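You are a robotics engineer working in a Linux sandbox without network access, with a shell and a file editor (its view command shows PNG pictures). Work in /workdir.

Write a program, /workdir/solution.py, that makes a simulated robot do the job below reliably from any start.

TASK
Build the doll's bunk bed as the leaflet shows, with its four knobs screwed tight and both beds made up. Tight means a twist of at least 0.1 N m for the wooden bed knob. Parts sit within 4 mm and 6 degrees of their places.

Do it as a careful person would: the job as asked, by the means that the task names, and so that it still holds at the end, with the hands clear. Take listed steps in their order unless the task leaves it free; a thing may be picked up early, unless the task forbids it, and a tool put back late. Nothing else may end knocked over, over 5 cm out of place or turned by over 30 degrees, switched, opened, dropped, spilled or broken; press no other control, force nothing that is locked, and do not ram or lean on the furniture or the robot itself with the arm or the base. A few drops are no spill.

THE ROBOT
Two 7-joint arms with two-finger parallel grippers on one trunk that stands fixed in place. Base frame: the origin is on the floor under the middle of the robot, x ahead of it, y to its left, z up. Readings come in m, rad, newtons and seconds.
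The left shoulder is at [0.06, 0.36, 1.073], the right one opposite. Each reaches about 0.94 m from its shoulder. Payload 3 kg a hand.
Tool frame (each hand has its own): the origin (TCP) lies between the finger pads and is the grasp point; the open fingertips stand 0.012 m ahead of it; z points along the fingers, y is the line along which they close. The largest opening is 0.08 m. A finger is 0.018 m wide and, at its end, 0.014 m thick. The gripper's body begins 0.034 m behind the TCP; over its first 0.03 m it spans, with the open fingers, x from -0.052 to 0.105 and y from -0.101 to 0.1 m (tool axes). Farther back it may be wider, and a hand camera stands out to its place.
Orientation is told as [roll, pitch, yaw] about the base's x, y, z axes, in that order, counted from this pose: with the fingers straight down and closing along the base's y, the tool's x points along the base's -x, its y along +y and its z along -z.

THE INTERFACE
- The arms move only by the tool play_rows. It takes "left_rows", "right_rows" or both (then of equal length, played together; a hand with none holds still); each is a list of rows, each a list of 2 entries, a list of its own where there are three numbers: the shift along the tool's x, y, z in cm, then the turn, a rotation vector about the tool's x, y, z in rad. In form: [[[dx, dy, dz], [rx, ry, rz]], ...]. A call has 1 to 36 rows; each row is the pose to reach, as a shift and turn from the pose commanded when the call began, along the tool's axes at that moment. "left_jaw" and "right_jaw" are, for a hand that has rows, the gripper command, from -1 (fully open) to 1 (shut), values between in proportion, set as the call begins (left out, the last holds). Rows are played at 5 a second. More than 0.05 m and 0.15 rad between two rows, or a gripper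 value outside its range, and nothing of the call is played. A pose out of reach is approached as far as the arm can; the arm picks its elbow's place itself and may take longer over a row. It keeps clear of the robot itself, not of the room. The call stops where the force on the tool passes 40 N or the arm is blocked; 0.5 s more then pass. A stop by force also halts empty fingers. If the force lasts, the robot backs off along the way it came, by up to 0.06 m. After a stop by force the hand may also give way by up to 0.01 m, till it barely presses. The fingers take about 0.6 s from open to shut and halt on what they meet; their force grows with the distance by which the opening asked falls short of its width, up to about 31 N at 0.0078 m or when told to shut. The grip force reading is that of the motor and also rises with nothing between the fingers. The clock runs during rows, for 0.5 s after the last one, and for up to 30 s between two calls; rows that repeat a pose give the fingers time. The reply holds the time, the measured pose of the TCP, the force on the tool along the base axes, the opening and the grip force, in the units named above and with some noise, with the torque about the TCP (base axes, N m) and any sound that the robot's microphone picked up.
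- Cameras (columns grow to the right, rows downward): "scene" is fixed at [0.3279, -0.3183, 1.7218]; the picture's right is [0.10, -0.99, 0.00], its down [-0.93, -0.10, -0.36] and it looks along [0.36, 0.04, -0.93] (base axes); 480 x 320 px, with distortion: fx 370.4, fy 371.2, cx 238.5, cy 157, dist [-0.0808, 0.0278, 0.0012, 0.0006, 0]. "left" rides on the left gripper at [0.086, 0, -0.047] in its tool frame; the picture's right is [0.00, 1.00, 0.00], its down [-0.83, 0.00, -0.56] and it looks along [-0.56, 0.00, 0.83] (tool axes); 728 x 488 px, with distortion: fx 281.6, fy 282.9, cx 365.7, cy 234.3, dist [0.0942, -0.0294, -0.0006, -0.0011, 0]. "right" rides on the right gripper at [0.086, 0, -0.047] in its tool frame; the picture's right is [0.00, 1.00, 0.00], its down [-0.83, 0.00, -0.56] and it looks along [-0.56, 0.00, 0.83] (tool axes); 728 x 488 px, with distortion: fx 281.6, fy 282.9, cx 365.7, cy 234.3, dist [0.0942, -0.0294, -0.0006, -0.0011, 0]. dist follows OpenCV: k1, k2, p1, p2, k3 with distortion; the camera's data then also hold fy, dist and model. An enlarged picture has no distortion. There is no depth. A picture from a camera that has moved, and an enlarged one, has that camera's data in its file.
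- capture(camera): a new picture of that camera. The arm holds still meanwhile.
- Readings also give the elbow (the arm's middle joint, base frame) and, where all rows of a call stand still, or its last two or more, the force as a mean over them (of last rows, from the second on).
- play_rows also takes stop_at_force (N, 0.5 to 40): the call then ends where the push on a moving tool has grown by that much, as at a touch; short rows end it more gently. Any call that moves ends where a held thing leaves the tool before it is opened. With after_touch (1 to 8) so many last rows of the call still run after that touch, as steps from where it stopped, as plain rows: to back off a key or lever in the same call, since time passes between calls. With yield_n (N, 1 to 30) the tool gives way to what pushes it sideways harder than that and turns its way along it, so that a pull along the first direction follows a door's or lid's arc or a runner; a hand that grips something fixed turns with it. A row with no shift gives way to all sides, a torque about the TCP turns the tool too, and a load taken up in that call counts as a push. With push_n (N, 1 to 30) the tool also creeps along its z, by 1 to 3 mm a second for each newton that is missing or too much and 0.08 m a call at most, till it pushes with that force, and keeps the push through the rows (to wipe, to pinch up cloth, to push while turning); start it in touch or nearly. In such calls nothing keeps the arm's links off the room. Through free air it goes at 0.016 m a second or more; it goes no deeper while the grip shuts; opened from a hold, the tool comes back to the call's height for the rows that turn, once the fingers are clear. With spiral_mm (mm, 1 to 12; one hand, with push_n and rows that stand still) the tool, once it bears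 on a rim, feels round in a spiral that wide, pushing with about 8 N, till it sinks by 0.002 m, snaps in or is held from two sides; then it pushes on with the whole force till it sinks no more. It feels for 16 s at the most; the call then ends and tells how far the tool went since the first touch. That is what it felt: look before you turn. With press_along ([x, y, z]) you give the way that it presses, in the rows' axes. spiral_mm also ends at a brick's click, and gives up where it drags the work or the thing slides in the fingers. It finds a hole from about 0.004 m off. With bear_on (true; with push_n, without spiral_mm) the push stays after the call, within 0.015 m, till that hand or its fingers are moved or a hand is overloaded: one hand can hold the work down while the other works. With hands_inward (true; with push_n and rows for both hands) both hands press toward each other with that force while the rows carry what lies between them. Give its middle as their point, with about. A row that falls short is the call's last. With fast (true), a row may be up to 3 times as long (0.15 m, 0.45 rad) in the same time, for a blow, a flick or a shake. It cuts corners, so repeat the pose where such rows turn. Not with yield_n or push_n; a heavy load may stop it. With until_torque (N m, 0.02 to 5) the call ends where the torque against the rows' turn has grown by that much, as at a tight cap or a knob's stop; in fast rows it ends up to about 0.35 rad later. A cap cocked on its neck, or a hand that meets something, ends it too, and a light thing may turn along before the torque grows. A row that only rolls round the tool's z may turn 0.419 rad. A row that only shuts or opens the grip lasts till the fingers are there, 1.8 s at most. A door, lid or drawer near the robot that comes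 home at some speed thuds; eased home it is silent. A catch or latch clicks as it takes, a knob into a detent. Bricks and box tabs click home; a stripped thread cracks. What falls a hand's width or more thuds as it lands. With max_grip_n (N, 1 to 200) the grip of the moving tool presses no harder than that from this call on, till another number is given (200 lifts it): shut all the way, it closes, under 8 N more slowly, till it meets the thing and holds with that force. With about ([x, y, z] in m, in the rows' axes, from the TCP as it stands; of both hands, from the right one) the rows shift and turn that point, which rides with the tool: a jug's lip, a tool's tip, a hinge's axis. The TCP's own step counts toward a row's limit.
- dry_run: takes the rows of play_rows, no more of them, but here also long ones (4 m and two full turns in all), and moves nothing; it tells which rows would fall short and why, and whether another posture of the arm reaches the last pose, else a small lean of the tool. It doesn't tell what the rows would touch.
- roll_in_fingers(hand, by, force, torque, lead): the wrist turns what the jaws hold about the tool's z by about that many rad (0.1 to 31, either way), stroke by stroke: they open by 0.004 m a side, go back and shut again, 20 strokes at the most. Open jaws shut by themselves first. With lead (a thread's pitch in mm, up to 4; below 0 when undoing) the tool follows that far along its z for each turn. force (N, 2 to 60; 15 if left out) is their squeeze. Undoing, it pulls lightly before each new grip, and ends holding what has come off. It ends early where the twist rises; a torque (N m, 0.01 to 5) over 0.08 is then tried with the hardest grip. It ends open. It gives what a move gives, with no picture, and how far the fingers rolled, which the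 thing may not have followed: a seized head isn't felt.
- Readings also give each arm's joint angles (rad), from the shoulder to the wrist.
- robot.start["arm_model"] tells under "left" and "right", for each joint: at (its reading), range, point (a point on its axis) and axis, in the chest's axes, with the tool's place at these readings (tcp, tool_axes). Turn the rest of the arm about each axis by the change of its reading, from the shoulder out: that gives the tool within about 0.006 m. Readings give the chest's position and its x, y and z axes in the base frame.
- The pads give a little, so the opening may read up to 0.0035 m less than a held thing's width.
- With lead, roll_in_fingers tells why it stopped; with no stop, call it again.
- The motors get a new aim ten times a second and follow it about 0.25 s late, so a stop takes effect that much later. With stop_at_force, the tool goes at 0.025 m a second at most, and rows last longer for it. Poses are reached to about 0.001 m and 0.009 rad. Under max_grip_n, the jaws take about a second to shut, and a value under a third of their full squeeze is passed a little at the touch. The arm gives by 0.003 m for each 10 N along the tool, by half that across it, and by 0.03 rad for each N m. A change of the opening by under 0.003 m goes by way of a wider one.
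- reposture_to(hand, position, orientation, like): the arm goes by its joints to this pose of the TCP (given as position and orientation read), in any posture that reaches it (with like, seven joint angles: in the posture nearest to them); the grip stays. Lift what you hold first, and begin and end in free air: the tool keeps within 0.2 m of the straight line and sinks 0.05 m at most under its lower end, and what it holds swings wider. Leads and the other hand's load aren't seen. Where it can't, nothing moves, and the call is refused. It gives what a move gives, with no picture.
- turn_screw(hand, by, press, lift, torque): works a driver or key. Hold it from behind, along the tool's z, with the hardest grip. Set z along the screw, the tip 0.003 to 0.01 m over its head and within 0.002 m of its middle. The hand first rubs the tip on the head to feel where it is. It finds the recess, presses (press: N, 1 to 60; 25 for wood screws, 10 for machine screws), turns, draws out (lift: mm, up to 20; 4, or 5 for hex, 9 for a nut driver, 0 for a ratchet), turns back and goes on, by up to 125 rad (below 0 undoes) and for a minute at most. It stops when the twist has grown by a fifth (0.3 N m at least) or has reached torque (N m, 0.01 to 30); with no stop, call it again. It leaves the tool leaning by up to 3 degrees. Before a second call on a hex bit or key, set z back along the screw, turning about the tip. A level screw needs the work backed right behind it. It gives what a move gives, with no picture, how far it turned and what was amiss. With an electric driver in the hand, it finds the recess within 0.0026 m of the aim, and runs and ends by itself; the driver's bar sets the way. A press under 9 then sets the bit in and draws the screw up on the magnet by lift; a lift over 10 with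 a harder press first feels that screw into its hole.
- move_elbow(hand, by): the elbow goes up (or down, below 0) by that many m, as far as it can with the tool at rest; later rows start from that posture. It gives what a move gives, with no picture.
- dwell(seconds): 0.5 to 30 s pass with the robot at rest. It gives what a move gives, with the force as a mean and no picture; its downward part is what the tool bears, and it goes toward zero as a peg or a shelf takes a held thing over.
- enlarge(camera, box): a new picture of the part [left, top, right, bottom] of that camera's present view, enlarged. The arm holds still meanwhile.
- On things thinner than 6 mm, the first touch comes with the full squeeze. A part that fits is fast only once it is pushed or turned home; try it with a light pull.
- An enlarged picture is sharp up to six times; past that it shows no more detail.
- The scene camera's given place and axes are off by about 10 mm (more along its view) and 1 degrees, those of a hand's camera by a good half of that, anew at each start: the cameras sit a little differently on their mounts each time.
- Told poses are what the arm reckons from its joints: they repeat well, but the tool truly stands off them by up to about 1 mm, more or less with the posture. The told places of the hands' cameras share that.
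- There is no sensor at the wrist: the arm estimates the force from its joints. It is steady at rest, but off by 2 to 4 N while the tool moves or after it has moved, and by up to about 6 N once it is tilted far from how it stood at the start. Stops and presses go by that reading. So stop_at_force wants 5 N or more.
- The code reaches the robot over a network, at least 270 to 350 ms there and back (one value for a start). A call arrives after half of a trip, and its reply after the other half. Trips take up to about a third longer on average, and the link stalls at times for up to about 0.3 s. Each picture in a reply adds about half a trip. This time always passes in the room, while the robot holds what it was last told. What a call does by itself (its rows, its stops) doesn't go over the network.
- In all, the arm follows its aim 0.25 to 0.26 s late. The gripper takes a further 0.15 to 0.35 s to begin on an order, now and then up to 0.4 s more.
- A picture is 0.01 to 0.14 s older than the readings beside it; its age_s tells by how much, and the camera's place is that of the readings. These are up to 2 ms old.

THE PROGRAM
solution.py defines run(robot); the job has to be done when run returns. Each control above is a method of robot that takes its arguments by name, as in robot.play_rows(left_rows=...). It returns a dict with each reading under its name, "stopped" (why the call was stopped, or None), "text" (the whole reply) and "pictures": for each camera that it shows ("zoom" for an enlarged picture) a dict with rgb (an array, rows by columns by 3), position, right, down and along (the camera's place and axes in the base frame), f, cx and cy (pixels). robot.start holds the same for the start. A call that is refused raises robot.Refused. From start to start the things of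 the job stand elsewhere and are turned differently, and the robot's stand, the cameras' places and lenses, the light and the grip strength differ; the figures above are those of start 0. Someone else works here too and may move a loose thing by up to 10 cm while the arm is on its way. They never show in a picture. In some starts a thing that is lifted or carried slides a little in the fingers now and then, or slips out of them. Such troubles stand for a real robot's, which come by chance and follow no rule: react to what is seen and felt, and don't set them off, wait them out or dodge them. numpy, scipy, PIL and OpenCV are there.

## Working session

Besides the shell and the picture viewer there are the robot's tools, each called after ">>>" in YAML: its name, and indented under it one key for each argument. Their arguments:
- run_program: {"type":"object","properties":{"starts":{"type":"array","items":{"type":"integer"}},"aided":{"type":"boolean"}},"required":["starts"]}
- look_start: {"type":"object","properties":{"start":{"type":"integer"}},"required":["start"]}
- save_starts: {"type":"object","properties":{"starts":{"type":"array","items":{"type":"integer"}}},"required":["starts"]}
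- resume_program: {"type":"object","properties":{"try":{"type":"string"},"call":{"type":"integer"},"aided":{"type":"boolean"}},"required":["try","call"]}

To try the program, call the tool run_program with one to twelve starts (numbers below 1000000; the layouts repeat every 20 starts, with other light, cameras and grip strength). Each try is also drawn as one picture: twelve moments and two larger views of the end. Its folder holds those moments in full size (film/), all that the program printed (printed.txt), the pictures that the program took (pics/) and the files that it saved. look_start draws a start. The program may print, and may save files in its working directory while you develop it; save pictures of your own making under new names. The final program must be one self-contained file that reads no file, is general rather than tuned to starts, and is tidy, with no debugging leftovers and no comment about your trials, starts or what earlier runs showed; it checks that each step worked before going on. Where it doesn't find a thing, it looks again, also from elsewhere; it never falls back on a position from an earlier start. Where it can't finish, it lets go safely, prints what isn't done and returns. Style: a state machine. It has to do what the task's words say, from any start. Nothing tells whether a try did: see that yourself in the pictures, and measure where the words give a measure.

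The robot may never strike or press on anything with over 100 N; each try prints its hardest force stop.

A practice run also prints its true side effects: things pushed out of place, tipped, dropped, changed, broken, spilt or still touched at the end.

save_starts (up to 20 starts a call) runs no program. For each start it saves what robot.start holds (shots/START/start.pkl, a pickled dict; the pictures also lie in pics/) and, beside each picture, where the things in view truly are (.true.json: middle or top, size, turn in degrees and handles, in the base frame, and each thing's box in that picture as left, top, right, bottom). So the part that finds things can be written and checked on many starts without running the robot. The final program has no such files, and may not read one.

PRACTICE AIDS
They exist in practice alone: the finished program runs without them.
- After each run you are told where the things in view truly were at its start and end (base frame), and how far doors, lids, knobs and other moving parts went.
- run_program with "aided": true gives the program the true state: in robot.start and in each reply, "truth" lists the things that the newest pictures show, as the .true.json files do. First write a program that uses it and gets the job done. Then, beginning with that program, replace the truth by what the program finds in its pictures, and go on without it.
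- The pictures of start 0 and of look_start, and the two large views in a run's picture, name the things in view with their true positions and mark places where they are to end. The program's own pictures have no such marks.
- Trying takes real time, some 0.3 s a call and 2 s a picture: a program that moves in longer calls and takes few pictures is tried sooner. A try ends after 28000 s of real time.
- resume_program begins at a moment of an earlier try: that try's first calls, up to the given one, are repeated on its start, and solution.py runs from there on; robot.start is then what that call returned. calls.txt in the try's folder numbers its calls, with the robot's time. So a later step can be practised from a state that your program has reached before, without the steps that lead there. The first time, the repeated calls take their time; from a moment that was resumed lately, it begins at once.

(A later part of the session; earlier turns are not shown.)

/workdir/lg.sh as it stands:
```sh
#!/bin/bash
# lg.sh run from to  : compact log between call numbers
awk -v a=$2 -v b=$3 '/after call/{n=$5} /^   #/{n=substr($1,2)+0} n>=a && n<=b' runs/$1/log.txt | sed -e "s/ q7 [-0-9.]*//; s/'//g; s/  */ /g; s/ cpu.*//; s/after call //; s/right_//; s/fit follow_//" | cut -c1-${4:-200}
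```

```bash
cd /workdir && ls runs/018_start3 | head -30; ./lg.sh 018_start3 0 2000 180 | head -230
```

```text
calls.txt
film
film.png
log.txt
pics
printed.txt
s219_choose.pkl
s219_tighten_knobs.pkl
s358_approach.pkl
s358_choose.pkl
s360_grasp.pkl
s364_carry.pkl
s365_align.pkl
s369_seat.pkl
s370_release.pkl
s372_check.pkl
s373_approach.pkl
s373_choose.pkl
s375_grasp.pkl
s379_carry.pkl
s380_align.pkl
s384_seat.pkl
s385_release.pkl
s387_check.pkl
s388_approach.pkl
s388_choose.pkl
s390_grasp.pkl
s394_carry.pkl
s395_align.pkl
s398_seat.pkl
== choose 219 step mattress/4
== tighten_knobs 219 step mattress/4
 #220 t=526.9 r 20 {} [117.8 37.5 186.1] wr 10 w 32.3 F [2.0, 1.0, 1.0] Tz -0.08 
 #221 t=530.2 r 12 {} [130.3 26. 182.8] wr 90 w 32.3 F [3.0, 2.8, 1.5] Tz -0.07 
 #222 t=535.2 l 21 {left_jaw: 1.0} [-80.2 31.4 176.1] wr 41 w 0.0 F [-0.3, -1.0, -0.7] Tz 0.21 
 #223 t=538.1 l 10 {stop_at_force: 6.0} [-80.6 32. 145.6] wr 41 w 0.0 F [1.3, -1.4, -1.3] Tz 0.16 stopped in row 10 (left hand): the force on the tool changed by as much as was ask
 #224 t=540.1 l 6 {push_n: 10, bear_on: True} [-80.3 31.9 145.6] wr 41 w 0.0 F [-1.0, -0.5, 10.3] Tz 0.24 
 #225 t=542.9 r 10 {jaw: 0.05} [ 88. -11.8 173.2] wr 150 w 38.4 F [2.8, 0.8, 2.7] Tz -0.05 
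 bed upper frame v[226] sup 0.88 [ 1.1 30.3 113.5 0. 0. -1.7] moved [ 0.5 1.2 -0.4 0. 0. -0.1]
 #227 t=544.7 r 1 {} [ 89.7 -10. 169.5] wr 150 w 38.4 F [1.0, 2.6, 2.4] Tz -0.02 
 #228 t=546.7 r 6 {stop_at_force: 8} [ 88.7 -11. 147.1] wr 150 w 38.4 F [0.0, 3.2, 2.8] Tz -0.02 
 #229 t=548.1 r 1 {max_grip_n: 200, jaw: 1.0} [ 89.1 -10.6 146.2] wr 150 w 21.3 F [0.7, 3.6, 1.3] Tz -0.06 
 #230 t=549.3 r 2 {} [ 89. -10.7 146.3] wr 154 w 21.3 F [1.8, 1.9, 1.9] Tz -0.04 
 #231 t=550.3 r 1 {} [ 89.1 -10.5 146.2] wr 154 w 21.3 F [0.8, 0.8, 6.0] Tz -0.04 
 #232 t=555.5 r 22 {until_torque: 0.22} [ 89.2 -10.5 145.1] wr -141 w 21.3 F [0.0, -1.4, 2.7] Tz -0.01 
 #233 t=556.9 r 1 {jaw: 0.2} [ 89. -10.8 143.2] wr -141 w 32.3 F [1.0, 0.0, 2.2] Tz 0.0 
 #234 t=557.9 r 1 {} [ 88.7 -10.7 146.7] wr -141 w 32.3 F [1.4, -0.9, 1.2] Tz 0.04 
 #235 t=561.3 r 13 {} [ 88.5 -10.3 147.2] wr 151 w 32.3 F [1.0, 1.9, 1.6] Tz -0.14 
 #236 t=562.3 r 1 {} [ 89. -10.5 146.6] wr 150 w 32.3 F [0.8, 2.0, 0.1] Tz -0.09 
 #237 t=563.7 r 1 {max_grip_n: 200, jaw: 1.0} [ 89.1 -10.9 146.8] wr 150 w 20.9 F [0.9, 2.3, 0.4] Tz -0.06 
 #238 t=564.9 r 2 {} [ 89.3 -10.4 146.7] wr 153 w 20.9 F [1.3, 2.4, 0.4] Tz -0.01 
 #239 t=566.0 r 1 {} [ 89.4 -10. 146.6] wr 153 w 20.9 F [0.4, 2.6, 4.7] Tz 0.0 
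 #240 t=571.2 r 22 {until_torque: 0.22} [ 89.4 -10.1 145. ] wr -142 w 20.5 F [0.6, 0.3, 7.6] Tz 0.02 
 #241 t=573.0 r 1 {jaw: 0.2} [ 89.7 -9.6 145.3] wr -142 w 31.5 F [1.6, 0.4, 0.9] Tz 0.01 
 #242 t=574.0 r 1 {} [ 88.4 -11.3 144. ] wr -142 w 31.5 F [1.2, 1.5, 2.3] Tz -0.03 
 #243 t=575.0 r 1 {} [ 88.8 -10. 147.5] wr -142 w 31.5 F [1.7, 2.1, -0.8] Tz -0.03 
 #244 t=578.6 r 13 {} [ 89.2 -10.3 147. ] wr 150 w 31.5 F [2.0, 0.9, 1.4] Tz -0.09 
 #245 t=579.7 r 1 {} [ 88.7 -10.5 147.2] wr 150 w 31.5 F [2.3, 2.1, 1.8] Tz -0.1 
 #246 t=580.9 r 1 {max_grip_n: 200, jaw: 1.0} [ 88.5 -10.6 147.4] wr 150 w 21.3 F [2.1, 1.5, 1.2] Tz -0.08 
 #247 t=582.1 r 2 {} [ 88.3 -10.7 147.4] wr 154 w 21.3 F [3.0, 0.6, 2.6] Tz 0.0 
 #248 t=583.1 r 1 {} [ 88.8 -10.2 147.3] wr 154 w 21.3 F [0.9, 1.3, 5.4] Tz -0.01 
 #249 t=586.9 r 22 {until_torque: 0.22} [ 88.8 -10. 145.7] wr -4 w 20.5 F [3.0, -1.0, 1.9] Tz -0.1 stopped in row 14 (right hand): the torque grew by the amount asked; the commande
 #250 t=588.6 r 1 {jaw: 0.2} [ 88.8 -10.2 145.8] wr -4 w 31.5 F [3.0, 0.2, -0.3] Tz -0.18 
 #251 t=589.6 r 1 {} [ 88.7 -10.2 146.9] wr -4 w 31.5 F [1.3, 0.6, -0.3] Tz -0.18 
 #252 t=601.8 r roll_in_fingers {hand: right, by: 1.5, force: 30, torque: 0.22} [ 89.4 -9.5 147.8] wr -11 w 33.1 F [1.1, 2.8, 1.9] Tz -0.11 the twist at the wrist rose to the torqu
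 #253 t=603.6 r 5 {} [ 89.5 -9.5 185.3] wr -11 w 33.1 F [0.0, 1.6, 2.1] Tz -0.07 
 #254 t=608.5 r 20 {jaw: 0.05} [ 91.5 61.9 178.7] wr 143 w 38.4 F [0.5, 1.2, 0.5] Tz -0.05 
 #255 t=609.9 r 3 {jaw: 0.05} [ 90.5 66.3 173. ] wr 150 w 38.4 F [0.3, 1.8, 3.6] Tz -0.02 
 bed upper frame v[256] sup 0.88 [ 1.1 29.4 113.9 0. 0. -2.4] moved [ 0.1 -0.8 -0. 0. 0. -0.7]
 #257 t=611.9 r 1 {} [ 91.5 62.6 168.9] wr 150 w 38.4 F [2.7, 1.2, 0.8] Tz -0.06 
 #258 t=613.9 r 6 {stop_at_force: 8} [ 92. 63.4 147.3] wr 150 w 38.4 F [2.1, 1.9, 2.3] Tz -0.08 
 #259 t=615.3 r 1 {max_grip_n: 200, jaw: 1.0} [ 92.1 64.2 147.7] wr 150 w 20.1 F [1.8, 1.6, 1.4] Tz -0.05 
 #260 t=616.5 r 2 {} [ 91.9 63.9 147.7] wr 154 w 20.1 F [1.9, 1.0, 2.2] Tz 0.02 
 #261 t=617.5 r 1 {} [ 91.9 64.2 147.6] wr 154 w 20.1 F [1.6, 0.8, 6.8] Tz 0.04 
 #262 t=622.7 r 22 {until_torque: 0.22} [ 92.2 64.3 146.4] wr -141 w 20.1 F [0.5, 1.2, 6.7] Tz -0.16 
 #263 t=624.5 r 1 {jaw: 0.2} [ 92.5 64.8 146.5] wr -141 w 32.3 F [2.2, 1.2, 1.1] Tz -0.16 
 #264 t=625.5 r 1 {} [ 90.9 62.8 144.8] wr -141 w 32.3 F [1.5, 0.5, 1.6] Tz -0.1 
 #265 t=628.9 r 13 {} [ 90.8 62.6 144.9] wr 151 w 32.3 F [1.2, 1.0, 1.9] Tz 0.0 
 #266 t=630.0 r 1 {} [ 91.6 64.3 146.9] wr 150 w 32.3 F [2.3, 2.9, 2.0] Tz -0.07 
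 #267 t=631.4 r 1 {max_grip_n: 200, jaw: 1.0} [ 91.3 64. 147.4] wr 150 w 21.3 F [1.3, 2.7, 1.6] Tz -0.09 
 #268 t=632.6 r 2 {} [ 91.9 63.9 147.4] wr 153 w 21.3 F [2.1, 1.3, 1.0] Tz -0.15 
 #269 t=633.6 r 1 {} [ 92. 64.1 147.5] wr 153 w 21.3 F [0.9, 1.0, 4.0] Tz -0.16 
 #270 t=638.8 r 22 {until_torque: 0.22} [ 92.5 64.2 146.1] wr -141 w 21.3 F [0.6, -0.7, 6.3] Tz -0.04 
 #271 t=641.0 r 1 {jaw: 0.2} [ 92.2 64.1 146.3] wr -141 w 32.3 F [0.9, -0.1, 1.1] Tz -0.06 
 #272 t=642.0 r 1 {} [ 90.7 63.7 144.7] wr -141 w 32.3 F [1.0, 0.5, 1.9] Tz -0.09 
 #273 t=645.4 r 13 {} [ 90.4 64. 144.9] wr 150 w 32.3 F [1.3, 0.7, 0.2] Tz -0.17 
 #274 t=646.4 r 1 {} [ 91.8 63.2 147.6] wr 149 w 32.3 F [1.4, 1.1, 1.0] Tz -0.06 
 #275 t=647.8 r 1 {max_grip_n: 200, jaw: 1.0} [ 92.1 63. 146.7] wr 149 w 20.5 F [0.9, 1.3, 1.9] Tz -0.02 
 #276 t=649.0 r 2 {} [ 92.3 63. 146.7] wr 154 w 20.5 F [3.0, 2.2, 1.6] Tz -0.02 
 #277 t=650.0 r 1 {} [ 92.4 63.4 146.7] wr 154 w 20.5 F [1.8, 1.1, 5.9] Tz -0.01 
 #278 t=655.7 r 22 {until_torque: 0.22} [ 91.6 62.8 144.5] wr -102 w 20.9 F [2.2, 1.1, 1.8] Tz 0.13 stopped in row 21 (right hand): the torque grew by the amount asked; the command
 #279 t=657.1 r 1 {jaw: 0.2} [ 91.6 62.6 144.7] wr -102 w 31.5 F [1.5, 0.3, 0.7] Tz 0.07 
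 #280 t=658.1 r 1 {} [ 92.3 63.1 146.9] wr -102 w 31.5 F [1.1, 1.0, 0.2] Tz 0.02 
 #281 t=682.4 r roll_in_fingers {hand: right, by: 1.5, force: 30, torque: 0.22} [ 92. 63.9 147.7] wr -103 w 32.7 F [2.0, 1.2, 1.7] Tz 0.08 the twist at the wrist rose to the torque
 #282 t=684.3 r 5 {} [ 92.3 64.3 185.8] wr -103 w 32.7 F [1.1, 2.0, 0.0] Tz 0.03 
 #283 t=686.1 l 5 {} [-81.1 32.2 184.1] wr 41 w 0.0 F [-1.0, -1.1, -1.8] Tz 0.09 
 #284 t=687.1 l 1 {} [-79.2 31.1 190.6] wr 40 w 0.0 F [-0.9, 0.9, -1.2] Tz 0.15 
 #285 t=690.1 l 11 {} [-128.8 34.5 184.7] wr 90 w 0.0 F [0.3, -0.4, -1.1] Tz -0.09 
 #286 t=695.4 r 22 {jaw: 1.0} [ 84.8 31.7 183.1] wr 51 w 0.0 F [0.7, 0.9, 1.8] Tz 0.0 
 #287 t=697.4 r 6 {jaw: 1.0} [ 82. 26. 173.7] wr 79 w 0.0 F [2.9, 1.7, 0.3] Tz 0.17 
 #288 t=700.1 r 10 {stop_at_force: 6.0} [ 82.9 25.9 146. ] wr 79 w 0.0 F [-0.3, 0.7, 3.4] Tz 0.05 stopped in row 9 (right hand): the force on the tool changed by as much as was ask
 #289 t=702.1 r 6 {push_n: 10, bear_on: True} [ 83.2 26. 146. ] wr 79 w 0.0 F [-2.7, 0.4, 9.6] Tz 0.03 
 #290 t=705.0 l 10 {left_jaw: 0.05} [-89.5 -5.2 174.2] wr 150 w 38.0 F [-0.2, 0.1, -0.4] Tz -0.19 
 #291 t=707.2 l 7 {stop_at_force: 8} [-89.2 -4.2 146.7] wr 150 w 38.0 F [-0.3, -0.2, -0.4] Tz 0.02 
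 #292 t=708.6 l 1 {max_grip_n: 200, left_jaw: 1.0} [-88.8 -4.2 147.2] wr 150 w 21.3 F [2.6, -2.8, 0.2] Tz -0.07 
 #293 t=709.8 l 2 {} [-88.8 -4.7 147.2] wr 154 w 21.3 F [1.2, 0.2, -2.2] Tz -0.23 
 #294 t=710.8 l 1 {} [-88.7 -4.7 147.1] wr 154 w 21.3 F [-0.7, 1.0, 3.7] Tz -0.26 
 #295 t=716.0 l 22 {until_torque: 0.22} [-89.3 -4.7 146.3] wr -141 w 21.3 F [-0.1, 0.0, 3.7] Tz 0.01 
 #296 t=718.1 l 1 {left_jaw: 0.2} [-89.4 -4.9 146.6] wr -141 w 32.3 F [0.2, -0.2, -0.4] Tz -0.07 
 #297 t=719.1 l 1 {} [-89.4 -4.9 143.9] wr -141 w 32.3 F [-1.0, -0.4, 1.0] Tz 0.0 
 #298 t=720.1 l 1 {} [-88.7 -4.5 147.4] wr -141 w 32.3 F [0.5, 0.2, -1.1] Tz -0.14 
 #299 t=723.5 l 13 {} [-88.5 -4.2 147.6] wr 151 w 32.3 F [0.1, 0.4, -0.3] Tz -0.11 
 #300 t=724.6 l 1 {} [-89.5 -5.4 147.3] wr 149 w 32.3 F [-0.7, -0.2, -0.1] Tz -0.17 
 #301 t=726.0 l 1 {max_grip_n: 200, left_jaw: 1.0} [-89.3 -5.3 147.5] wr 149 w 20.1 F [0.8, -1.5, 0.2] Tz -0.12 
 #302 t=727.2 l 2 {} [-89.4 -5.1 147.5] wr 153 w 20.1 F [0.2, -0.1, -1.2] Tz -0.17 
 #303 t=728.2 l 1 {} [-89.1 -5.1 147.4] wr 153 w 20.1 F [-1.1, -0.1, 3.8] Tz -0.11 
 #304 t=733.4 l 22 {until_torque: 0.22} [-89. -5.4 146.8] wr -142 w 20.1 F [1.1, 0.6, 3.4] Tz -0.08 
 #305 t=735.2 l 1 {left_jaw: 0.2} [-89.2 -5.4 147.1] wr -142 w 32.3 F [-0.6, 0.9, -1.7] Tz -0.11 
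 #306 t=736.2 l 1 {} [-90.6 -5. 143.8] wr -142 w 32.3 F [0.2, 1.1, -1.3] Tz -0.01 
 #307 t=737.2 l 1 {} [-88.5 -4.7 147.7] wr -141 w 32.3 F [0.2, 1.8, -1.0] Tz 0.07 
 #308 t=740.6 l 13 {} [-88.2 -4.6 147.4] wr 150 w 32.3 F [0.1, -0.6, -0.8] Tz -0.05 
 #309 t=741.6 l 1 {} [-90.4 -4.6 147.8] wr 150 w 32.3 F [-0.8, 0.7, -1.5] Tz -0.11 
 #310 t=743.0 l 1 {max_grip_n: 200, left_jaw: 1.0} [-90.2 -4.4 147.9] wr 150 w 21.3 F [1.5, 0.0, -1.9] Tz -0.11 
 #311 t=744.3 l 2 {} [-90.2 -4.8 147.9] wr 153 w 21.3 F [0.5, 0.2, 0.9] Tz -0.15 
 #312 t=745.3 l 1 {} [-90.1 -4.8 147.8] wr 153 w 21.3 F [-0.2, 1.5, 4.1] Tz -0.06 
 #313 t=751.7 l 22 {until_torque: 0.22} [-90.2 -4.7 144.6] wr -141 w 20.5 F [-0.5, -0.8, 2.2] Tz -0.02 
 #314 t=753.1 l 1 {left_jaw: 0.2} [-90.7 -4.9 143.3] wr -141 w 32.3 F [0.5, -1.5, -0.5] Tz -0.02 
 #315 t=754.1 l 1 {} [-88.6 -4.6 148.1] wr -141 w 32.3 F [-0.6, -0.1, -2.1] Tz -0.05 
 #316 t=757.5 l 13 {} [-88.5 -4.4 147.6] wr 150 w 32.3 F [-0.3, -1.6, -1.1] Tz -0.1 
 #317 t=758.5 l 1 {} [-89. -4.9 148. ] wr 149 w 32.3 F [-1.1, -0.6, -2.0] Tz -0.15 
 #318 t=759.9 l 1 {max_grip_n: 200, left_jaw: 1.0} [-89.5 -4.8 147. ] wr 149 w 21.3 F [-0.4, -1.2, -0.6] Tz 0.02 
 #319 t=761.1 l 2 {} [-89.5 -4.7 147. ] wr 153 w 21.3 F [0.7, -1.8, -1.6] Tz -0.2 
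 #320 t=762.1 l 1 {} [-89.6 -4.7 147. ] wr 153 w 21.3 F [-0.8, 0.3, 3.6] Tz -0.15 
 #321 t=768.8 l 22 {until_torque: 0.22} [-90.6 -4.9 143.7] wr -111 w 20.5 F [1.3, -0.8, -0.2] Tz -0.14 stopped in row 21 (left hand): the torque grew by the amount asked; the comma
 #322 t=770.0 l 1 {left_jaw: 0.2} [-90.8 -5.1 143.8] wr -111 w 32.3 F [-0.3, 0.0, -0.3] Tz -0.12 
 #323 t=771.0 l 1 {} [-89. -4.9 148. ] wr -111 w 32.3 F [-0.3, -0.1, -2.0] Tz -0.2 
 #324 t=786.0 l roll_in_fingers {hand: left, by: 1.5, force: 30, torque: 0.22} [-89.6 -4. 148.5] wr -157 w 32.3 F [-0.6, -1.5, -2.7] Tz -0.11 the twist at the wrist rose to the tor
 #325 t=787.8 l 5 {} [-90. -4.3 185.8] wr -157 w 32.3 F [0.0, -1.4, -1.1] Tz -0.07 
 #326 t=792.7 l 20 {left_jaw: 0.05} [-87.9 33.7 182.9] wr -3 w 38.4 F [-0.6, -0.5, -1.5] Tz -0.08 
 #327 t=797.5 l 20 {left_jaw: 0.05} [-85.2 71.5 178.3] wr 150 w 38.4 F [0.0, -1.0, -1.3] Tz -0.12 
 #328 t=798.7 l 2 {left_jaw: 0.05} [-86.7 70.3 174.1] wr 150 w 38.4 F [-0.3, -1.6, -1.1] Tz -0.09 
 #329 t=800.9 l 7 {stop_at_force: 8} [-86.8 71.3 147.1] wr 150 w 38.4 F [-0.4, -0.3, -1.1] Tz -0.04 
 #330 t=802.3 l 1 {max_grip_n: 200, left_jaw: 1.0} [-86.5 71.7 147.4] wr 150 w 21.3 F [1.7, -0.1, 0.2] Tz -0.09 
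 #331 t=803.5 l 2 {} [-86.5 71.5 147.4] wr 154 w 21.3 F [1.2, -1.1, -0.9] Tz -0.03 
 #332 t=804.5 l 1 {} [-86.3 71.4 147.3] wr 154 w 21.3 F [-0.6, 0.5, 4.3] Tz -0.05 
 #333 t=809.8 l 22 {until_torque: 0.22} [-85.8 71.8 146.1] wr -141 w 21.3 F [-0.7, 0.0, 3.4] Tz -0.04 
 #334 t=811.4 l 1 {left_jaw: 0.2} [-86. 71.7 146.3] wr -141 w 32.3 F [-1.5, -0.1, -1.2] Tz -0.09 
 #335 t=812.4 l 1 {} [-86.7 70.9 144.3] wr -141 w 32.3 F [-1.7, 0.0, -1.2] Tz -0.04 
 #336 t=813.4 l 1 {} [-86.6 71.1 147.4] wr -141 w 32.3 F [-1.5, -0.1, -2.6] Tz -0.11 
 #337 t=816.8 l 13 {} [-86.5 71.2 147.6] wr 151 w 32.3 F [-0.7, -1.1, -0.8] Tz -0.12 
 #338 t=817.8 l 1 {} [-86. 70.7 147.6] wr 150 w 32.3 F [-1.2, -0.4, -1.2] Tz -0.17 
 #339 t=819.2 l 1 {max_grip_n: 200, left_jaw: 1.0} [-85.9 70.6 146.8] wr 149 w 20.1 F [-0.1, -0.2, 0.3] Tz -0.1 
 #340 t=820.4 l 2 {} [-85.8 70.4 146.8] wr 153 w 20.1 F [0.3, -1.3, -1.6] Tz -0.02 
 #341 t=821.4 l 1 {} [-85.6 70.5 146.7] wr 153 w 20.1 F [-0.6, 0.1, 3.3] Tz -0.01 
 #342 t=826.9 l 22 {until_torque: 0.22} [-85.3 70.9 145.9] wr -142 w 20.1 F [0.5, -0.3, 3.9] Tz -0.07 
 #343 t=829.0 l 1 {left_jaw: 0.2} [-85.5 70.9 146.1] wr -142 w 32.3 F [0.0, 0.5, -1.3] Tz -0.09 
 #344 t=830.0 l 1 {} [-87. 70.7 145. ] wr -142 w 32.3 F [-0.6, -0.8, -1.7] Tz -0.08 
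 #345 t=833.4 l 13 {} [-86.5 70.9 144.5] wr 151 w 32.3 F [1.0, -0.7, -2.7] Tz -0.15 
 #346 t=834.4 l 1 {} [-86.4 71.6 147.5] wr 149 w 32.3 F [-1.2, -1.5, -1.7] Tz -0.08 
 #347 t=835.6 l 1 {max_grip_n: 200, left_jaw: 1.0} [-86.5 71.3 148. ] wr 149 w 21.3 F [0.2, -1.6, -0.9] Tz -0.17 
 #348 t=836.8 l 2 {} [-86.5 71.3 148. ] wr 153 w 21.3 F [0.9, -0.4, -2.1] Tz -0.07 
 #349 t=837.8 l 1 {} [-86.2 71.3 147.9] wr 153 w 21.3 F [0.7, 0.7, 2.4] Tz -0.17 
 #350 t=844.2 l 22 {until_torque: 0.22} [-86.1 71.9 145.2] wr -141 w 21.3 F [2.0, -0.8, -0.9] Tz 0.02 stopped in row 22 (left hand): the torque grew by the amount asked; the comman
 #351 t=845.6 l 1 {left_jaw: 0.2} [-86.3 71.8 145.4] wr -141 w 32.3 F [0.0, -0.6, -2.1] Tz 0.01 
 #352 t=846.7 l 1 {} [-86.4 71.1 146.6] wr -141 w 32.3 F [-0.2, -0.9, -1.7] Tz -0.17 
 #353 t=864.8 l roll_in_fingers {hand: left, by: 1.5, force: 30, torque: 0.22} [-86.6 71.2 147.4] wr -86 w 33.1 F [-0.1, -1.4, -1.0] Tz -0.09 the twist at the wrist rose to the tor
 #354 t=866.7 l 5 {} [-86.9 71.2 186.2] wr -86 w 33.1 F [-0.6, 0.4, -0.9] Tz -0.01 
 #355 t=868.5 r 5 {} [ 82.6 26.3 184.1] wr 79 w 0.0 F [1.0, 2.3, -0.2] Tz 0.12 
 #356 t=869.5 r 1 {} [ 83.5 25.7 188.1] wr 79 w 0.0 F [0.6, 2.4, 1.4] Tz 0.14 
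 #357 t=875.3 l 25 {} [-632.2 245.9 369.4] wr 23 w 33.1 F [-0.2, -0.8, -1.2] Tz -0.05 
 #358 t=876.5 l 2 {} [-685. 265.9 374.6] wr 28 w 33.1 F [-0.5, -0.9, -0.8] Tz -0.15 
== choose 358 step mattress/4
== approach 358 step mattress/4
 #359 t=879.3 r 9 {jaw: -0.95} [ 224.3 -108.9 60.9] wr 98 w 78.3 F [0.3, 2.2, 3.6] Tz -0.04 
 part mattress v[360] sup 0.96 [ 225.3 -107.9 -1. 0. 0. 0.1] moved [ 1.1 0.7 0. 0. 0. -0. ]
== grasp 360 step mattress/4
 #361 t=880.9 r 1 {} [ 224.4 -108. 50.9] wr 98 w 78.3 F [2.5, 1.2, 1.8] Tz -0.15 
 #362 t=883.3 r 8 {stop_at_force: 8} [ 225.8 -107.7 21. ] wr 98 w 78.3 F [1.2, 0.7, 2.6] Tz -0.01 
 #363 t=885.7 r 1 {max_grip_n: 10, jaw: 1.0} [ 225.8 -107.9 21.3] wr 98 w 55.9 F [1.1, 0.9, 1.9] Tz 0.0 
 #364 t=887.3 r 4 {} [ 225.2 -108. 51.2] wr 98 w 55.9 F [1.8, 1.8, 0.0] Tz -0.11 
== carry 364 step mattress/4
 #365 t=891.0 r 14 {} [ -0.1 -15. 179.8] wr 75 w 55.9 F [1.3, 2.2, 3.2] Tz -0.2 
== align 365 step mattress/4
 held mattress v[366] sup 0.96 [ -0.4 -14.4 158.6 -0.1 -0. -2.3] moved [0.3 0.6 1.2 0.1 0. 0. ]
 bed upper frame v[366] sup 0.88 [ 1. 30.7 114.4 0. 0. -2.2] moved [-0.2 1.3 0.5 0. 0. 0.1]
 #367 t=893.4 r 4 {} [ 2.1 29.5 179.5] wr 73 w 55.9 F [2.5, 2.6, 3.3] Tz -0.07 
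 #368 t=895.4 r 6 {stop_at_force: 8} [ 1.1 30.2 158.2] wr 73 w 55.9 F [1.2, 3.5, 2.5] Tz 0.04 
 held mattress v[369] sup 0.97 [ 0.7 30.9 137.1 -0. -0. -2.3] moved [-0. 0.1 0. 0. -0. -0. ]
== seat 369 step mattress/4
 #370 t=898.2 r 6 {stop_at_force: 6} [ 1.1 30.3 143.4] wr 73 w 55.9 F [1.4, 1.6, 3.6] Tz 0.02 stopped in row 6 (right hand): the force on the tool changed by as much as was asked; 
== release 370 step mattress/4
 #371 t=899.6 r 1 {jaw: -0.7} [ 1.1 30.4 143.5] wr 73 w 67.6 F [1.7, 1.4, 2.7] Tz 0.0 
 #372 t=901.5 r 5 {} [ 1.3 29.8 177.8] wr 73 w 67.6 F [0.0, 1.6, 0.2] Tz -0.14 
== check 372 step mattress/4
 bed upper frame v[373] sup 0.96 [ 0.8 31. 113.5 0. 0. -2.3] moved [-0.3 0.3 -0.4 0. 0. -0.1]
 fit check mattress v[373] sup 0.88 [ 0.5 31. 118.5 0. 0. -2.2] moved [-0.2 0. 0. 0. 0. 0.2]
== choose 373 step purple pillow/3
== approach 373 step purple pillow/3
 #374 t=906.5 r 16 {jaw: -0.2} [ 350.4 -107.7 36.5] wr 14 w 47.9 F [3.4, 2.6, -0.6] Tz -0.04 
 part purple pillow v[375] sup 0.97 [ 351.7 -108.7 -1. -0. -0. -179.9] moved [-0.6 0.5 0. 0. 0. 0.1]
== grasp 375 step purple pillow/3
 #376 t=908.1 r 1 {} [ 352.1 -108.5 28. ] wr 14 w 47.9 F [1.7, 1.7, 1.4] Tz 0.0 
 #377 t=909.7 r 4 {stop_at_force: 8} [ 352.3 -109.5 13.4] wr 14 w 47.9 F [2.4, 3.0, 1.3] Tz -0.14 
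 #378 t=912.3 r 1 {max_grip_n: 6, jaw: 1.0} [ 352.1 -109. 13.5] wr 14 w 27.7 F [1.7, 2.3, 1.9] Tz -0.17 
 #379 t=913.9 r 4 {} [ 352.1 -109. 42.9] wr 14 w 27.7 F [1.4, 1.3, -0.5] Tz -0.11 
== carry 379 step purple pillow/3
 #380 t=918.4 r 18 {} [-57.5 33.6 171.2] wr -22 w 27.7 F [2.0, 0.3, 1.6] Tz -0.07 
== align 380 step purple pillow/3
 held purple pillow v[381] sup 0.96 [-57.4 34.3 157.1 0.3 -0.2 177.5] moved [-0.1 -0.3 0.5 0.1 0. -0. ]
 bed upper frame v[381] sup 0.95 [ 0.2 30.8 114.2 0. 0. -2.4] moved [-0.5 -0.2 0.3 0. 0. -0. ]
 #382 t=920.2 r 1 {} [-57. 31.7 171.4] wr -22 w 27.7 F [1.3, 1.6, 0.6] Tz -0.12 
 #383 t=921.6 r 3 {stop_at_force: 8} [-58.5 33.3 161.2] wr -22 w 27.7 F [1.2, 2.9, 2.0] Tz 0.07 
 held purple pillow v[384] sup 0.95 [-58.7 33.9 147. 0.2 0.1 178. ] moved [ 0.3 0.1 -0.2 0.2 -0. -0. ]
 bed upper frame v[384] sup 0.96 [ 0.2 30.7 114.2 0. 0. -2.4] moved [-0.1 -0.1 0.2 0. 0. 0. ]
== seat 384 step purple pillow/3
 #385 t=923.7 r 3 {stop_at_force: 6} [-57.6 32.6 155.9] wr -22 w 27.7 F [1.0, 2.8, 0.6] Tz 0.06 
== release 385 step purple pillow/3
 #386 t=924.9 r 1 {jaw: 0.0} [-57.3 32.4 154.8] wr -22 w 39.9 F [-0.3, 3.2, 1.4] Tz 0.01 
 #387 t=926.8 r 5 {} [-57.3 32.2 193.9] wr -22 w 39.9 F [1.8, 1.5, 0.8] Tz -0.08 
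== check 387 step purple pillow/3
 bed upper frame v[388] sup 0.91 [ 0.4 30.6 114.1 0. 0. -2.4] moved [ 0.3 -0.1 0.2 0. 0. 0. ]
 fit check purple pillow v[388] sup 0.97 [-57.5 32.6 141.1 0. 0. 177.2] moved [-0.1 0.4 0. 0. 0. -0.4]
== choose 388 step ladder/2
== approach 388 step ladder/2
 #389 t=931.1 r 10 {jaw: 0.62} [-327. -93.1 175.2] wr -47 w 14.8 F [1.0, 3.1, 1.3] Tz -0.03 
 part ladder v[390] sup 0.92 [-310.8 -85.3 -1. 0. 0. -0.5] moved [ 0.7 -0.3 0. 0. 0. 0.1]
== grasp 390 step ladder/2
 #391 t=932.8 r 1 {} [-326.3 -94.6 165. ] wr -47 w 14.8 F [0.7, 3.2, 2.2] Tz 0.08 
 #392 t=934.8 r 6 {stop_at_force: 8} [-325.8 -94.1 142.3] wr -46 w 14.8 F [2.4, 3.3, 1.3] Tz -0.1 
 #393 t=936.2 r 1 {max_grip_n: 200, jaw: 1.0} [-325.6 -94. 142.2] wr -46 w 5.3 F [2.7, 1.4, 2.3] Tz -0.11 
 #394 t=937.8 r 4 {} [-325.3 -94.2 171.8] wr -46 w 5.3 F [1.4, 2.2, -1.2] Tz 0.03 
== carry 394 step ladder/2
 #395 t=941.5 r 14 {} [ 34. -54.1 158.2] wr -10 w 5.3 F [1.9, 2.5, 1.7] Tz 0.0 
== align 395 step ladder/2
 held ladder v[396] sup 0.91 [ 49.7 -45.2 14.5 0.5 -0.1 -2.4] moved [-0.2 -0.1 -0.6 0.2 0.1 -0. ]
 bed upper frame v[396] sup 0.92 [ -0.4 31.1 114.5 0. 0. -2.5] moved [-0.9 0.5 0.5 0. 0. -0.1]
 #397 t=943.6 r 3 {} [ 35.9 -19.7 157.8] wr -11 w 5.3 F [0.9, 0.9, 0.9] Tz -0.09 
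 held ladder v[398] sup 0.95 [ 51.2 -12.4 13.7 -0.3 -0. -2.3] moved [-0. 0.4 -0.2 0.1 -0. 0.1]
== seat 398 step ladder/2
 #399 t=946.2 r 6 {stop_at_force: 6} [ 36.1 -18.8 150.6] wr -12 w 5.3 F [-0.2, 0.0, 2.8] Tz -0.11 stopped in row 6 (right hand): the force on the tool changed by as much as was ask
 #400 t=949.0 r 10 {push_n: 9} [ 36.3 -19. 149.9] wr -12 w 5.3 F [-2.6, -2.0, 8.3] Tz -0.12 
 #401 t=966.6 r 10 {push_n: 9, spiral_mm: 2.5} [ 36. -16.5 140.2] wr -11 w 5.3 F [-0.1, 2.4, 10.8] Tz -0.06 [the right tool went since the first touch: [0.0018, 0.0019, -0.0031]]
== release 401 step ladder/2
 #402 t=968.4 r 1 {jaw: 0.65} [ 35.8 -16.5 140.2] wr -11 w 14.4 F [1.1, 1.4, 1.1] Tz -0.08 
 #403 t=970.3 r 5 {} [ 35.9 -17.3 174.1] wr -12 w 14.4 F [0.4, 2.8, 0.2] Tz 0.02 
 #404 t=971.3 r 1 {} [ 36.3 -16.5 177.2] wr -11 w 14.4 F [-0.3, 2.0, -1.2] Tz 0.02 
== check 404 step ladder/2
 bed upper frame v[405] sup 0.83 [ -3.1 33.2 114.1 0. 0. -3.8] moved [-2.8 2. 0.1 0. 0. -1.3]
 fit check ladder v[405] sup 0.82 [ 47.9 -10.1 -0.4 -0.3 1.2 -2.4] moved [ 0.7 0.1 0.5 -0.4 1.2 1.3]
== choose 405 step guard rail/1
== approach 405 step guard rail/1
 #406 t=976.1 r 16 {jaw: 0.43} [-176.4 -79.5 77.5] wr 63 w 22.4 F [1.3, 1.9, 3.3] Tz -0.04 
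 part guard rail v[407] sup 0.67 [-175.7 -78.6 1. 0. 0. 0.3] moved [0.3 1. 0. 0. 0. 0.1]
== grasp 407 step guard rail/1
 #408 t=977.7 r 1 {} [-175.6 -78.8 67.6] wr 63 w 22.4 F [2.4, 1.1, 1.6] Tz 0.05 
 #409 t=980.1 r 8 {stop_at_force: 8} [-175.7 -79. 36.8] wr 63 w 22.4 F [0.5, 3.4, 2.0] Tz -0.07 
 #410 t=981.5 r 1 {max_grip_n: 200, jaw: 1.0} [-175.6 -79.1 36.8] wr 63 w 6.5 F [1.1, 2.5, 1.2] Tz -0.04 
 #411 t=983.2 r 4 {} [-176.2 -79.1 67.5] wr 63 w 6.5 F [0.6, 2.1, 1.3] Tz -0.02 
== carry 411 step guard rail/1
 #412 t=986.5 r 12 {} [-28.8 0.4 200.4] wr 71 w 6.5 F [1.5, 1.8, 2.0] Tz -0.04 
```

```bash
cd /workdir && for r in runs/012* runs/014* runs/015*; do echo $r $(tail -1 $r/printed.txt) $(stat -c %y $r/log.txt | cut -c12-19); grep "^==" $r/log.txt | tail -1; grep TROUBLE $r/log.txt | head -3; done; ls runs/015_start3 | grep -v '^[sv][0-9]'; head -30 runs/015_start3/calls.txt | cut -c1-200
```

```text
runs/012_start1 move right err [ 0.0001 -0.0003 0.0007] [-0.0031 -0.0009 -0.0001] q [0.291, 0.4, 0.01, 2.007, -0.007, 0.737, 0.918]
runs/012_start16 move right err [-0.0006 0.0002 0.0001] [-0.0003 -0.0004 -0.0021] q [0.304, 0.4, -0.002, 2.009, 0.007, 0.733, 0.909]
runs/012_start17 move right err [ 0.0003 -0.0006 -0.0001] [ 0.0036 -0.0019 -0.0031] q [0.199, 0.403, 0.103, 2.009, -0.054, 0.731, 0.949]
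runs/012_start2 move right err [-0.0001 -0. -0.0003] [-0.0025 -0.0001 -0.0031] q [0.295, 0.401, 0.007, 2.007, -0.003, 0.735, 0.918]
runs/012_start3 move right err [ 0.0003 -0.0003 0. ] [ 0.0037 0.0017 -0.0051] q [0.295, 0.401, 0.005, 2.007, 0.005, 0.735, 0.911]
runs/012_start4 move right err [ 0.0006 0.0001 -0.0002] [-0.0004 0.0046 0.0019] q [0.307, 0.405, -0.007, 2.0, 0.009, 0.744, 0.904]
runs/014_start0 t 107.3 calls 47 cpu 30 20:43:09
== recover after call 47 step blue pillow/14 cpu 30
TROUBLE the blue pillow is not where it was
TROUBLE the blue pillow is not where it was
runs/014_start1 t 103.7 calls 44 cpu 28 20:43:02
== recover after call 44 step blue pillow/14 cpu 28
TROUBLE the blue pillow is not where it was
TROUBLE the blue pillow is not where it was
runs/014_start2 t 104.5 calls 47 cpu 27 20:43:04
== recover after call 47 step blue pillow/14 cpu 27
TROUBLE the blue pillow is not where it was
TROUBLE the blue pillow is not where it was
runs/015_start3 t 476.9 calls 206 cpu 32 21:02:12
== recover after call 206 step knob/6 cpu 32
TROUBLE the knob does not go in
TROUBLE the right hand did not arrive: it fell short
TROUBLE the right hand did not arrive: it fell short
runs/015_start4 t 1321.2 calls 576 cpu 297 21:24:54
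== recover after call 576 step upper frame/9 cpu 297
TROUBLE the bed is not to be seen
TROUBLE the bed is not to be seen
TROUBLE the bed is not to be seen
runs/015_start5 t 760.5 calls 332 cpu 153 21:09:23
== recover after call 332 step upper frame/9 cpu 153
TROUBLE the bed is not to be seen
TROUBLE the bed is not to be seen
TROUBLE the bed is not to be seen
calls.txt
film
film.png
log.txt
pics
printed.txt
solution.py
1 3.5 s play_rows
2 9.7 s play_rows
3 10.0 s capture
4 12.7 s play_rows
5 12.9 s capture
6 15.4 s play_rows
7 15.7 s capture
8 20.4 s play_rows
9 20.7 s capture
10 21.3 s enlarge
11 24.7 s play_rows
12 25.0 s capture
13 25.5 s enlarge
14 29.5 s play_rows
15 29.8 s capture
16 30.3 s enlarge
17 47.3 s play_rows
18 49.0 s play_rows
19 49.2 s capture
20 50.5 s play_rows
21 52.7 s play_rows
22 55.3 s play_rows
23 56.9 s play_rows
24 59.8 s play_rows
25 60.1 s capture
26 61.4 s play_rows
27 62.9 s play_rows
28 63.1 s capture
29 65.5 s play_rows
30 67.6 s play_rowsstat: cannot statx 'runs/012_start1/log.txt': No such file or directory
grep: runs/012_start1/log.txt: No such file or directory
grep: runs/012_start1/log.txt: No such file or directory
stat: cannot statx 'runs/012_start16/log.txt': No such file or directory
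grep: runs/012_start16/log.txt: No such file or directory
grep: runs/012_start16/log.txt: No such file or directory
stat: cannot statx 'runs/012_start17/log.txt': No such file or directory
grep: runs/012_start17/log.txt: No such file or directory
grep: runs/012_start17/log.txt: No such file or directory
stat: cannot statx 'runs/012_start2/log.txt': No such file or directory
grep: runs/012_start2/log.txt: No such file or directory
grep: runs/012_start2/log.txt: No such file or directory
stat: cannot statx 'runs/012_start3/log.txt': No such file or directory
grep: runs/012_start3/log.txt: No such file or directory
grep: runs/012_start3/log.txt: No such file or directory
stat: cannot statx 'runs/012_start4/log.txt': No such file or directory
grep: runs/012_start4/log.txt: No such file or directory
grep: runs/012_start4/log.txt: No such file or directory
```

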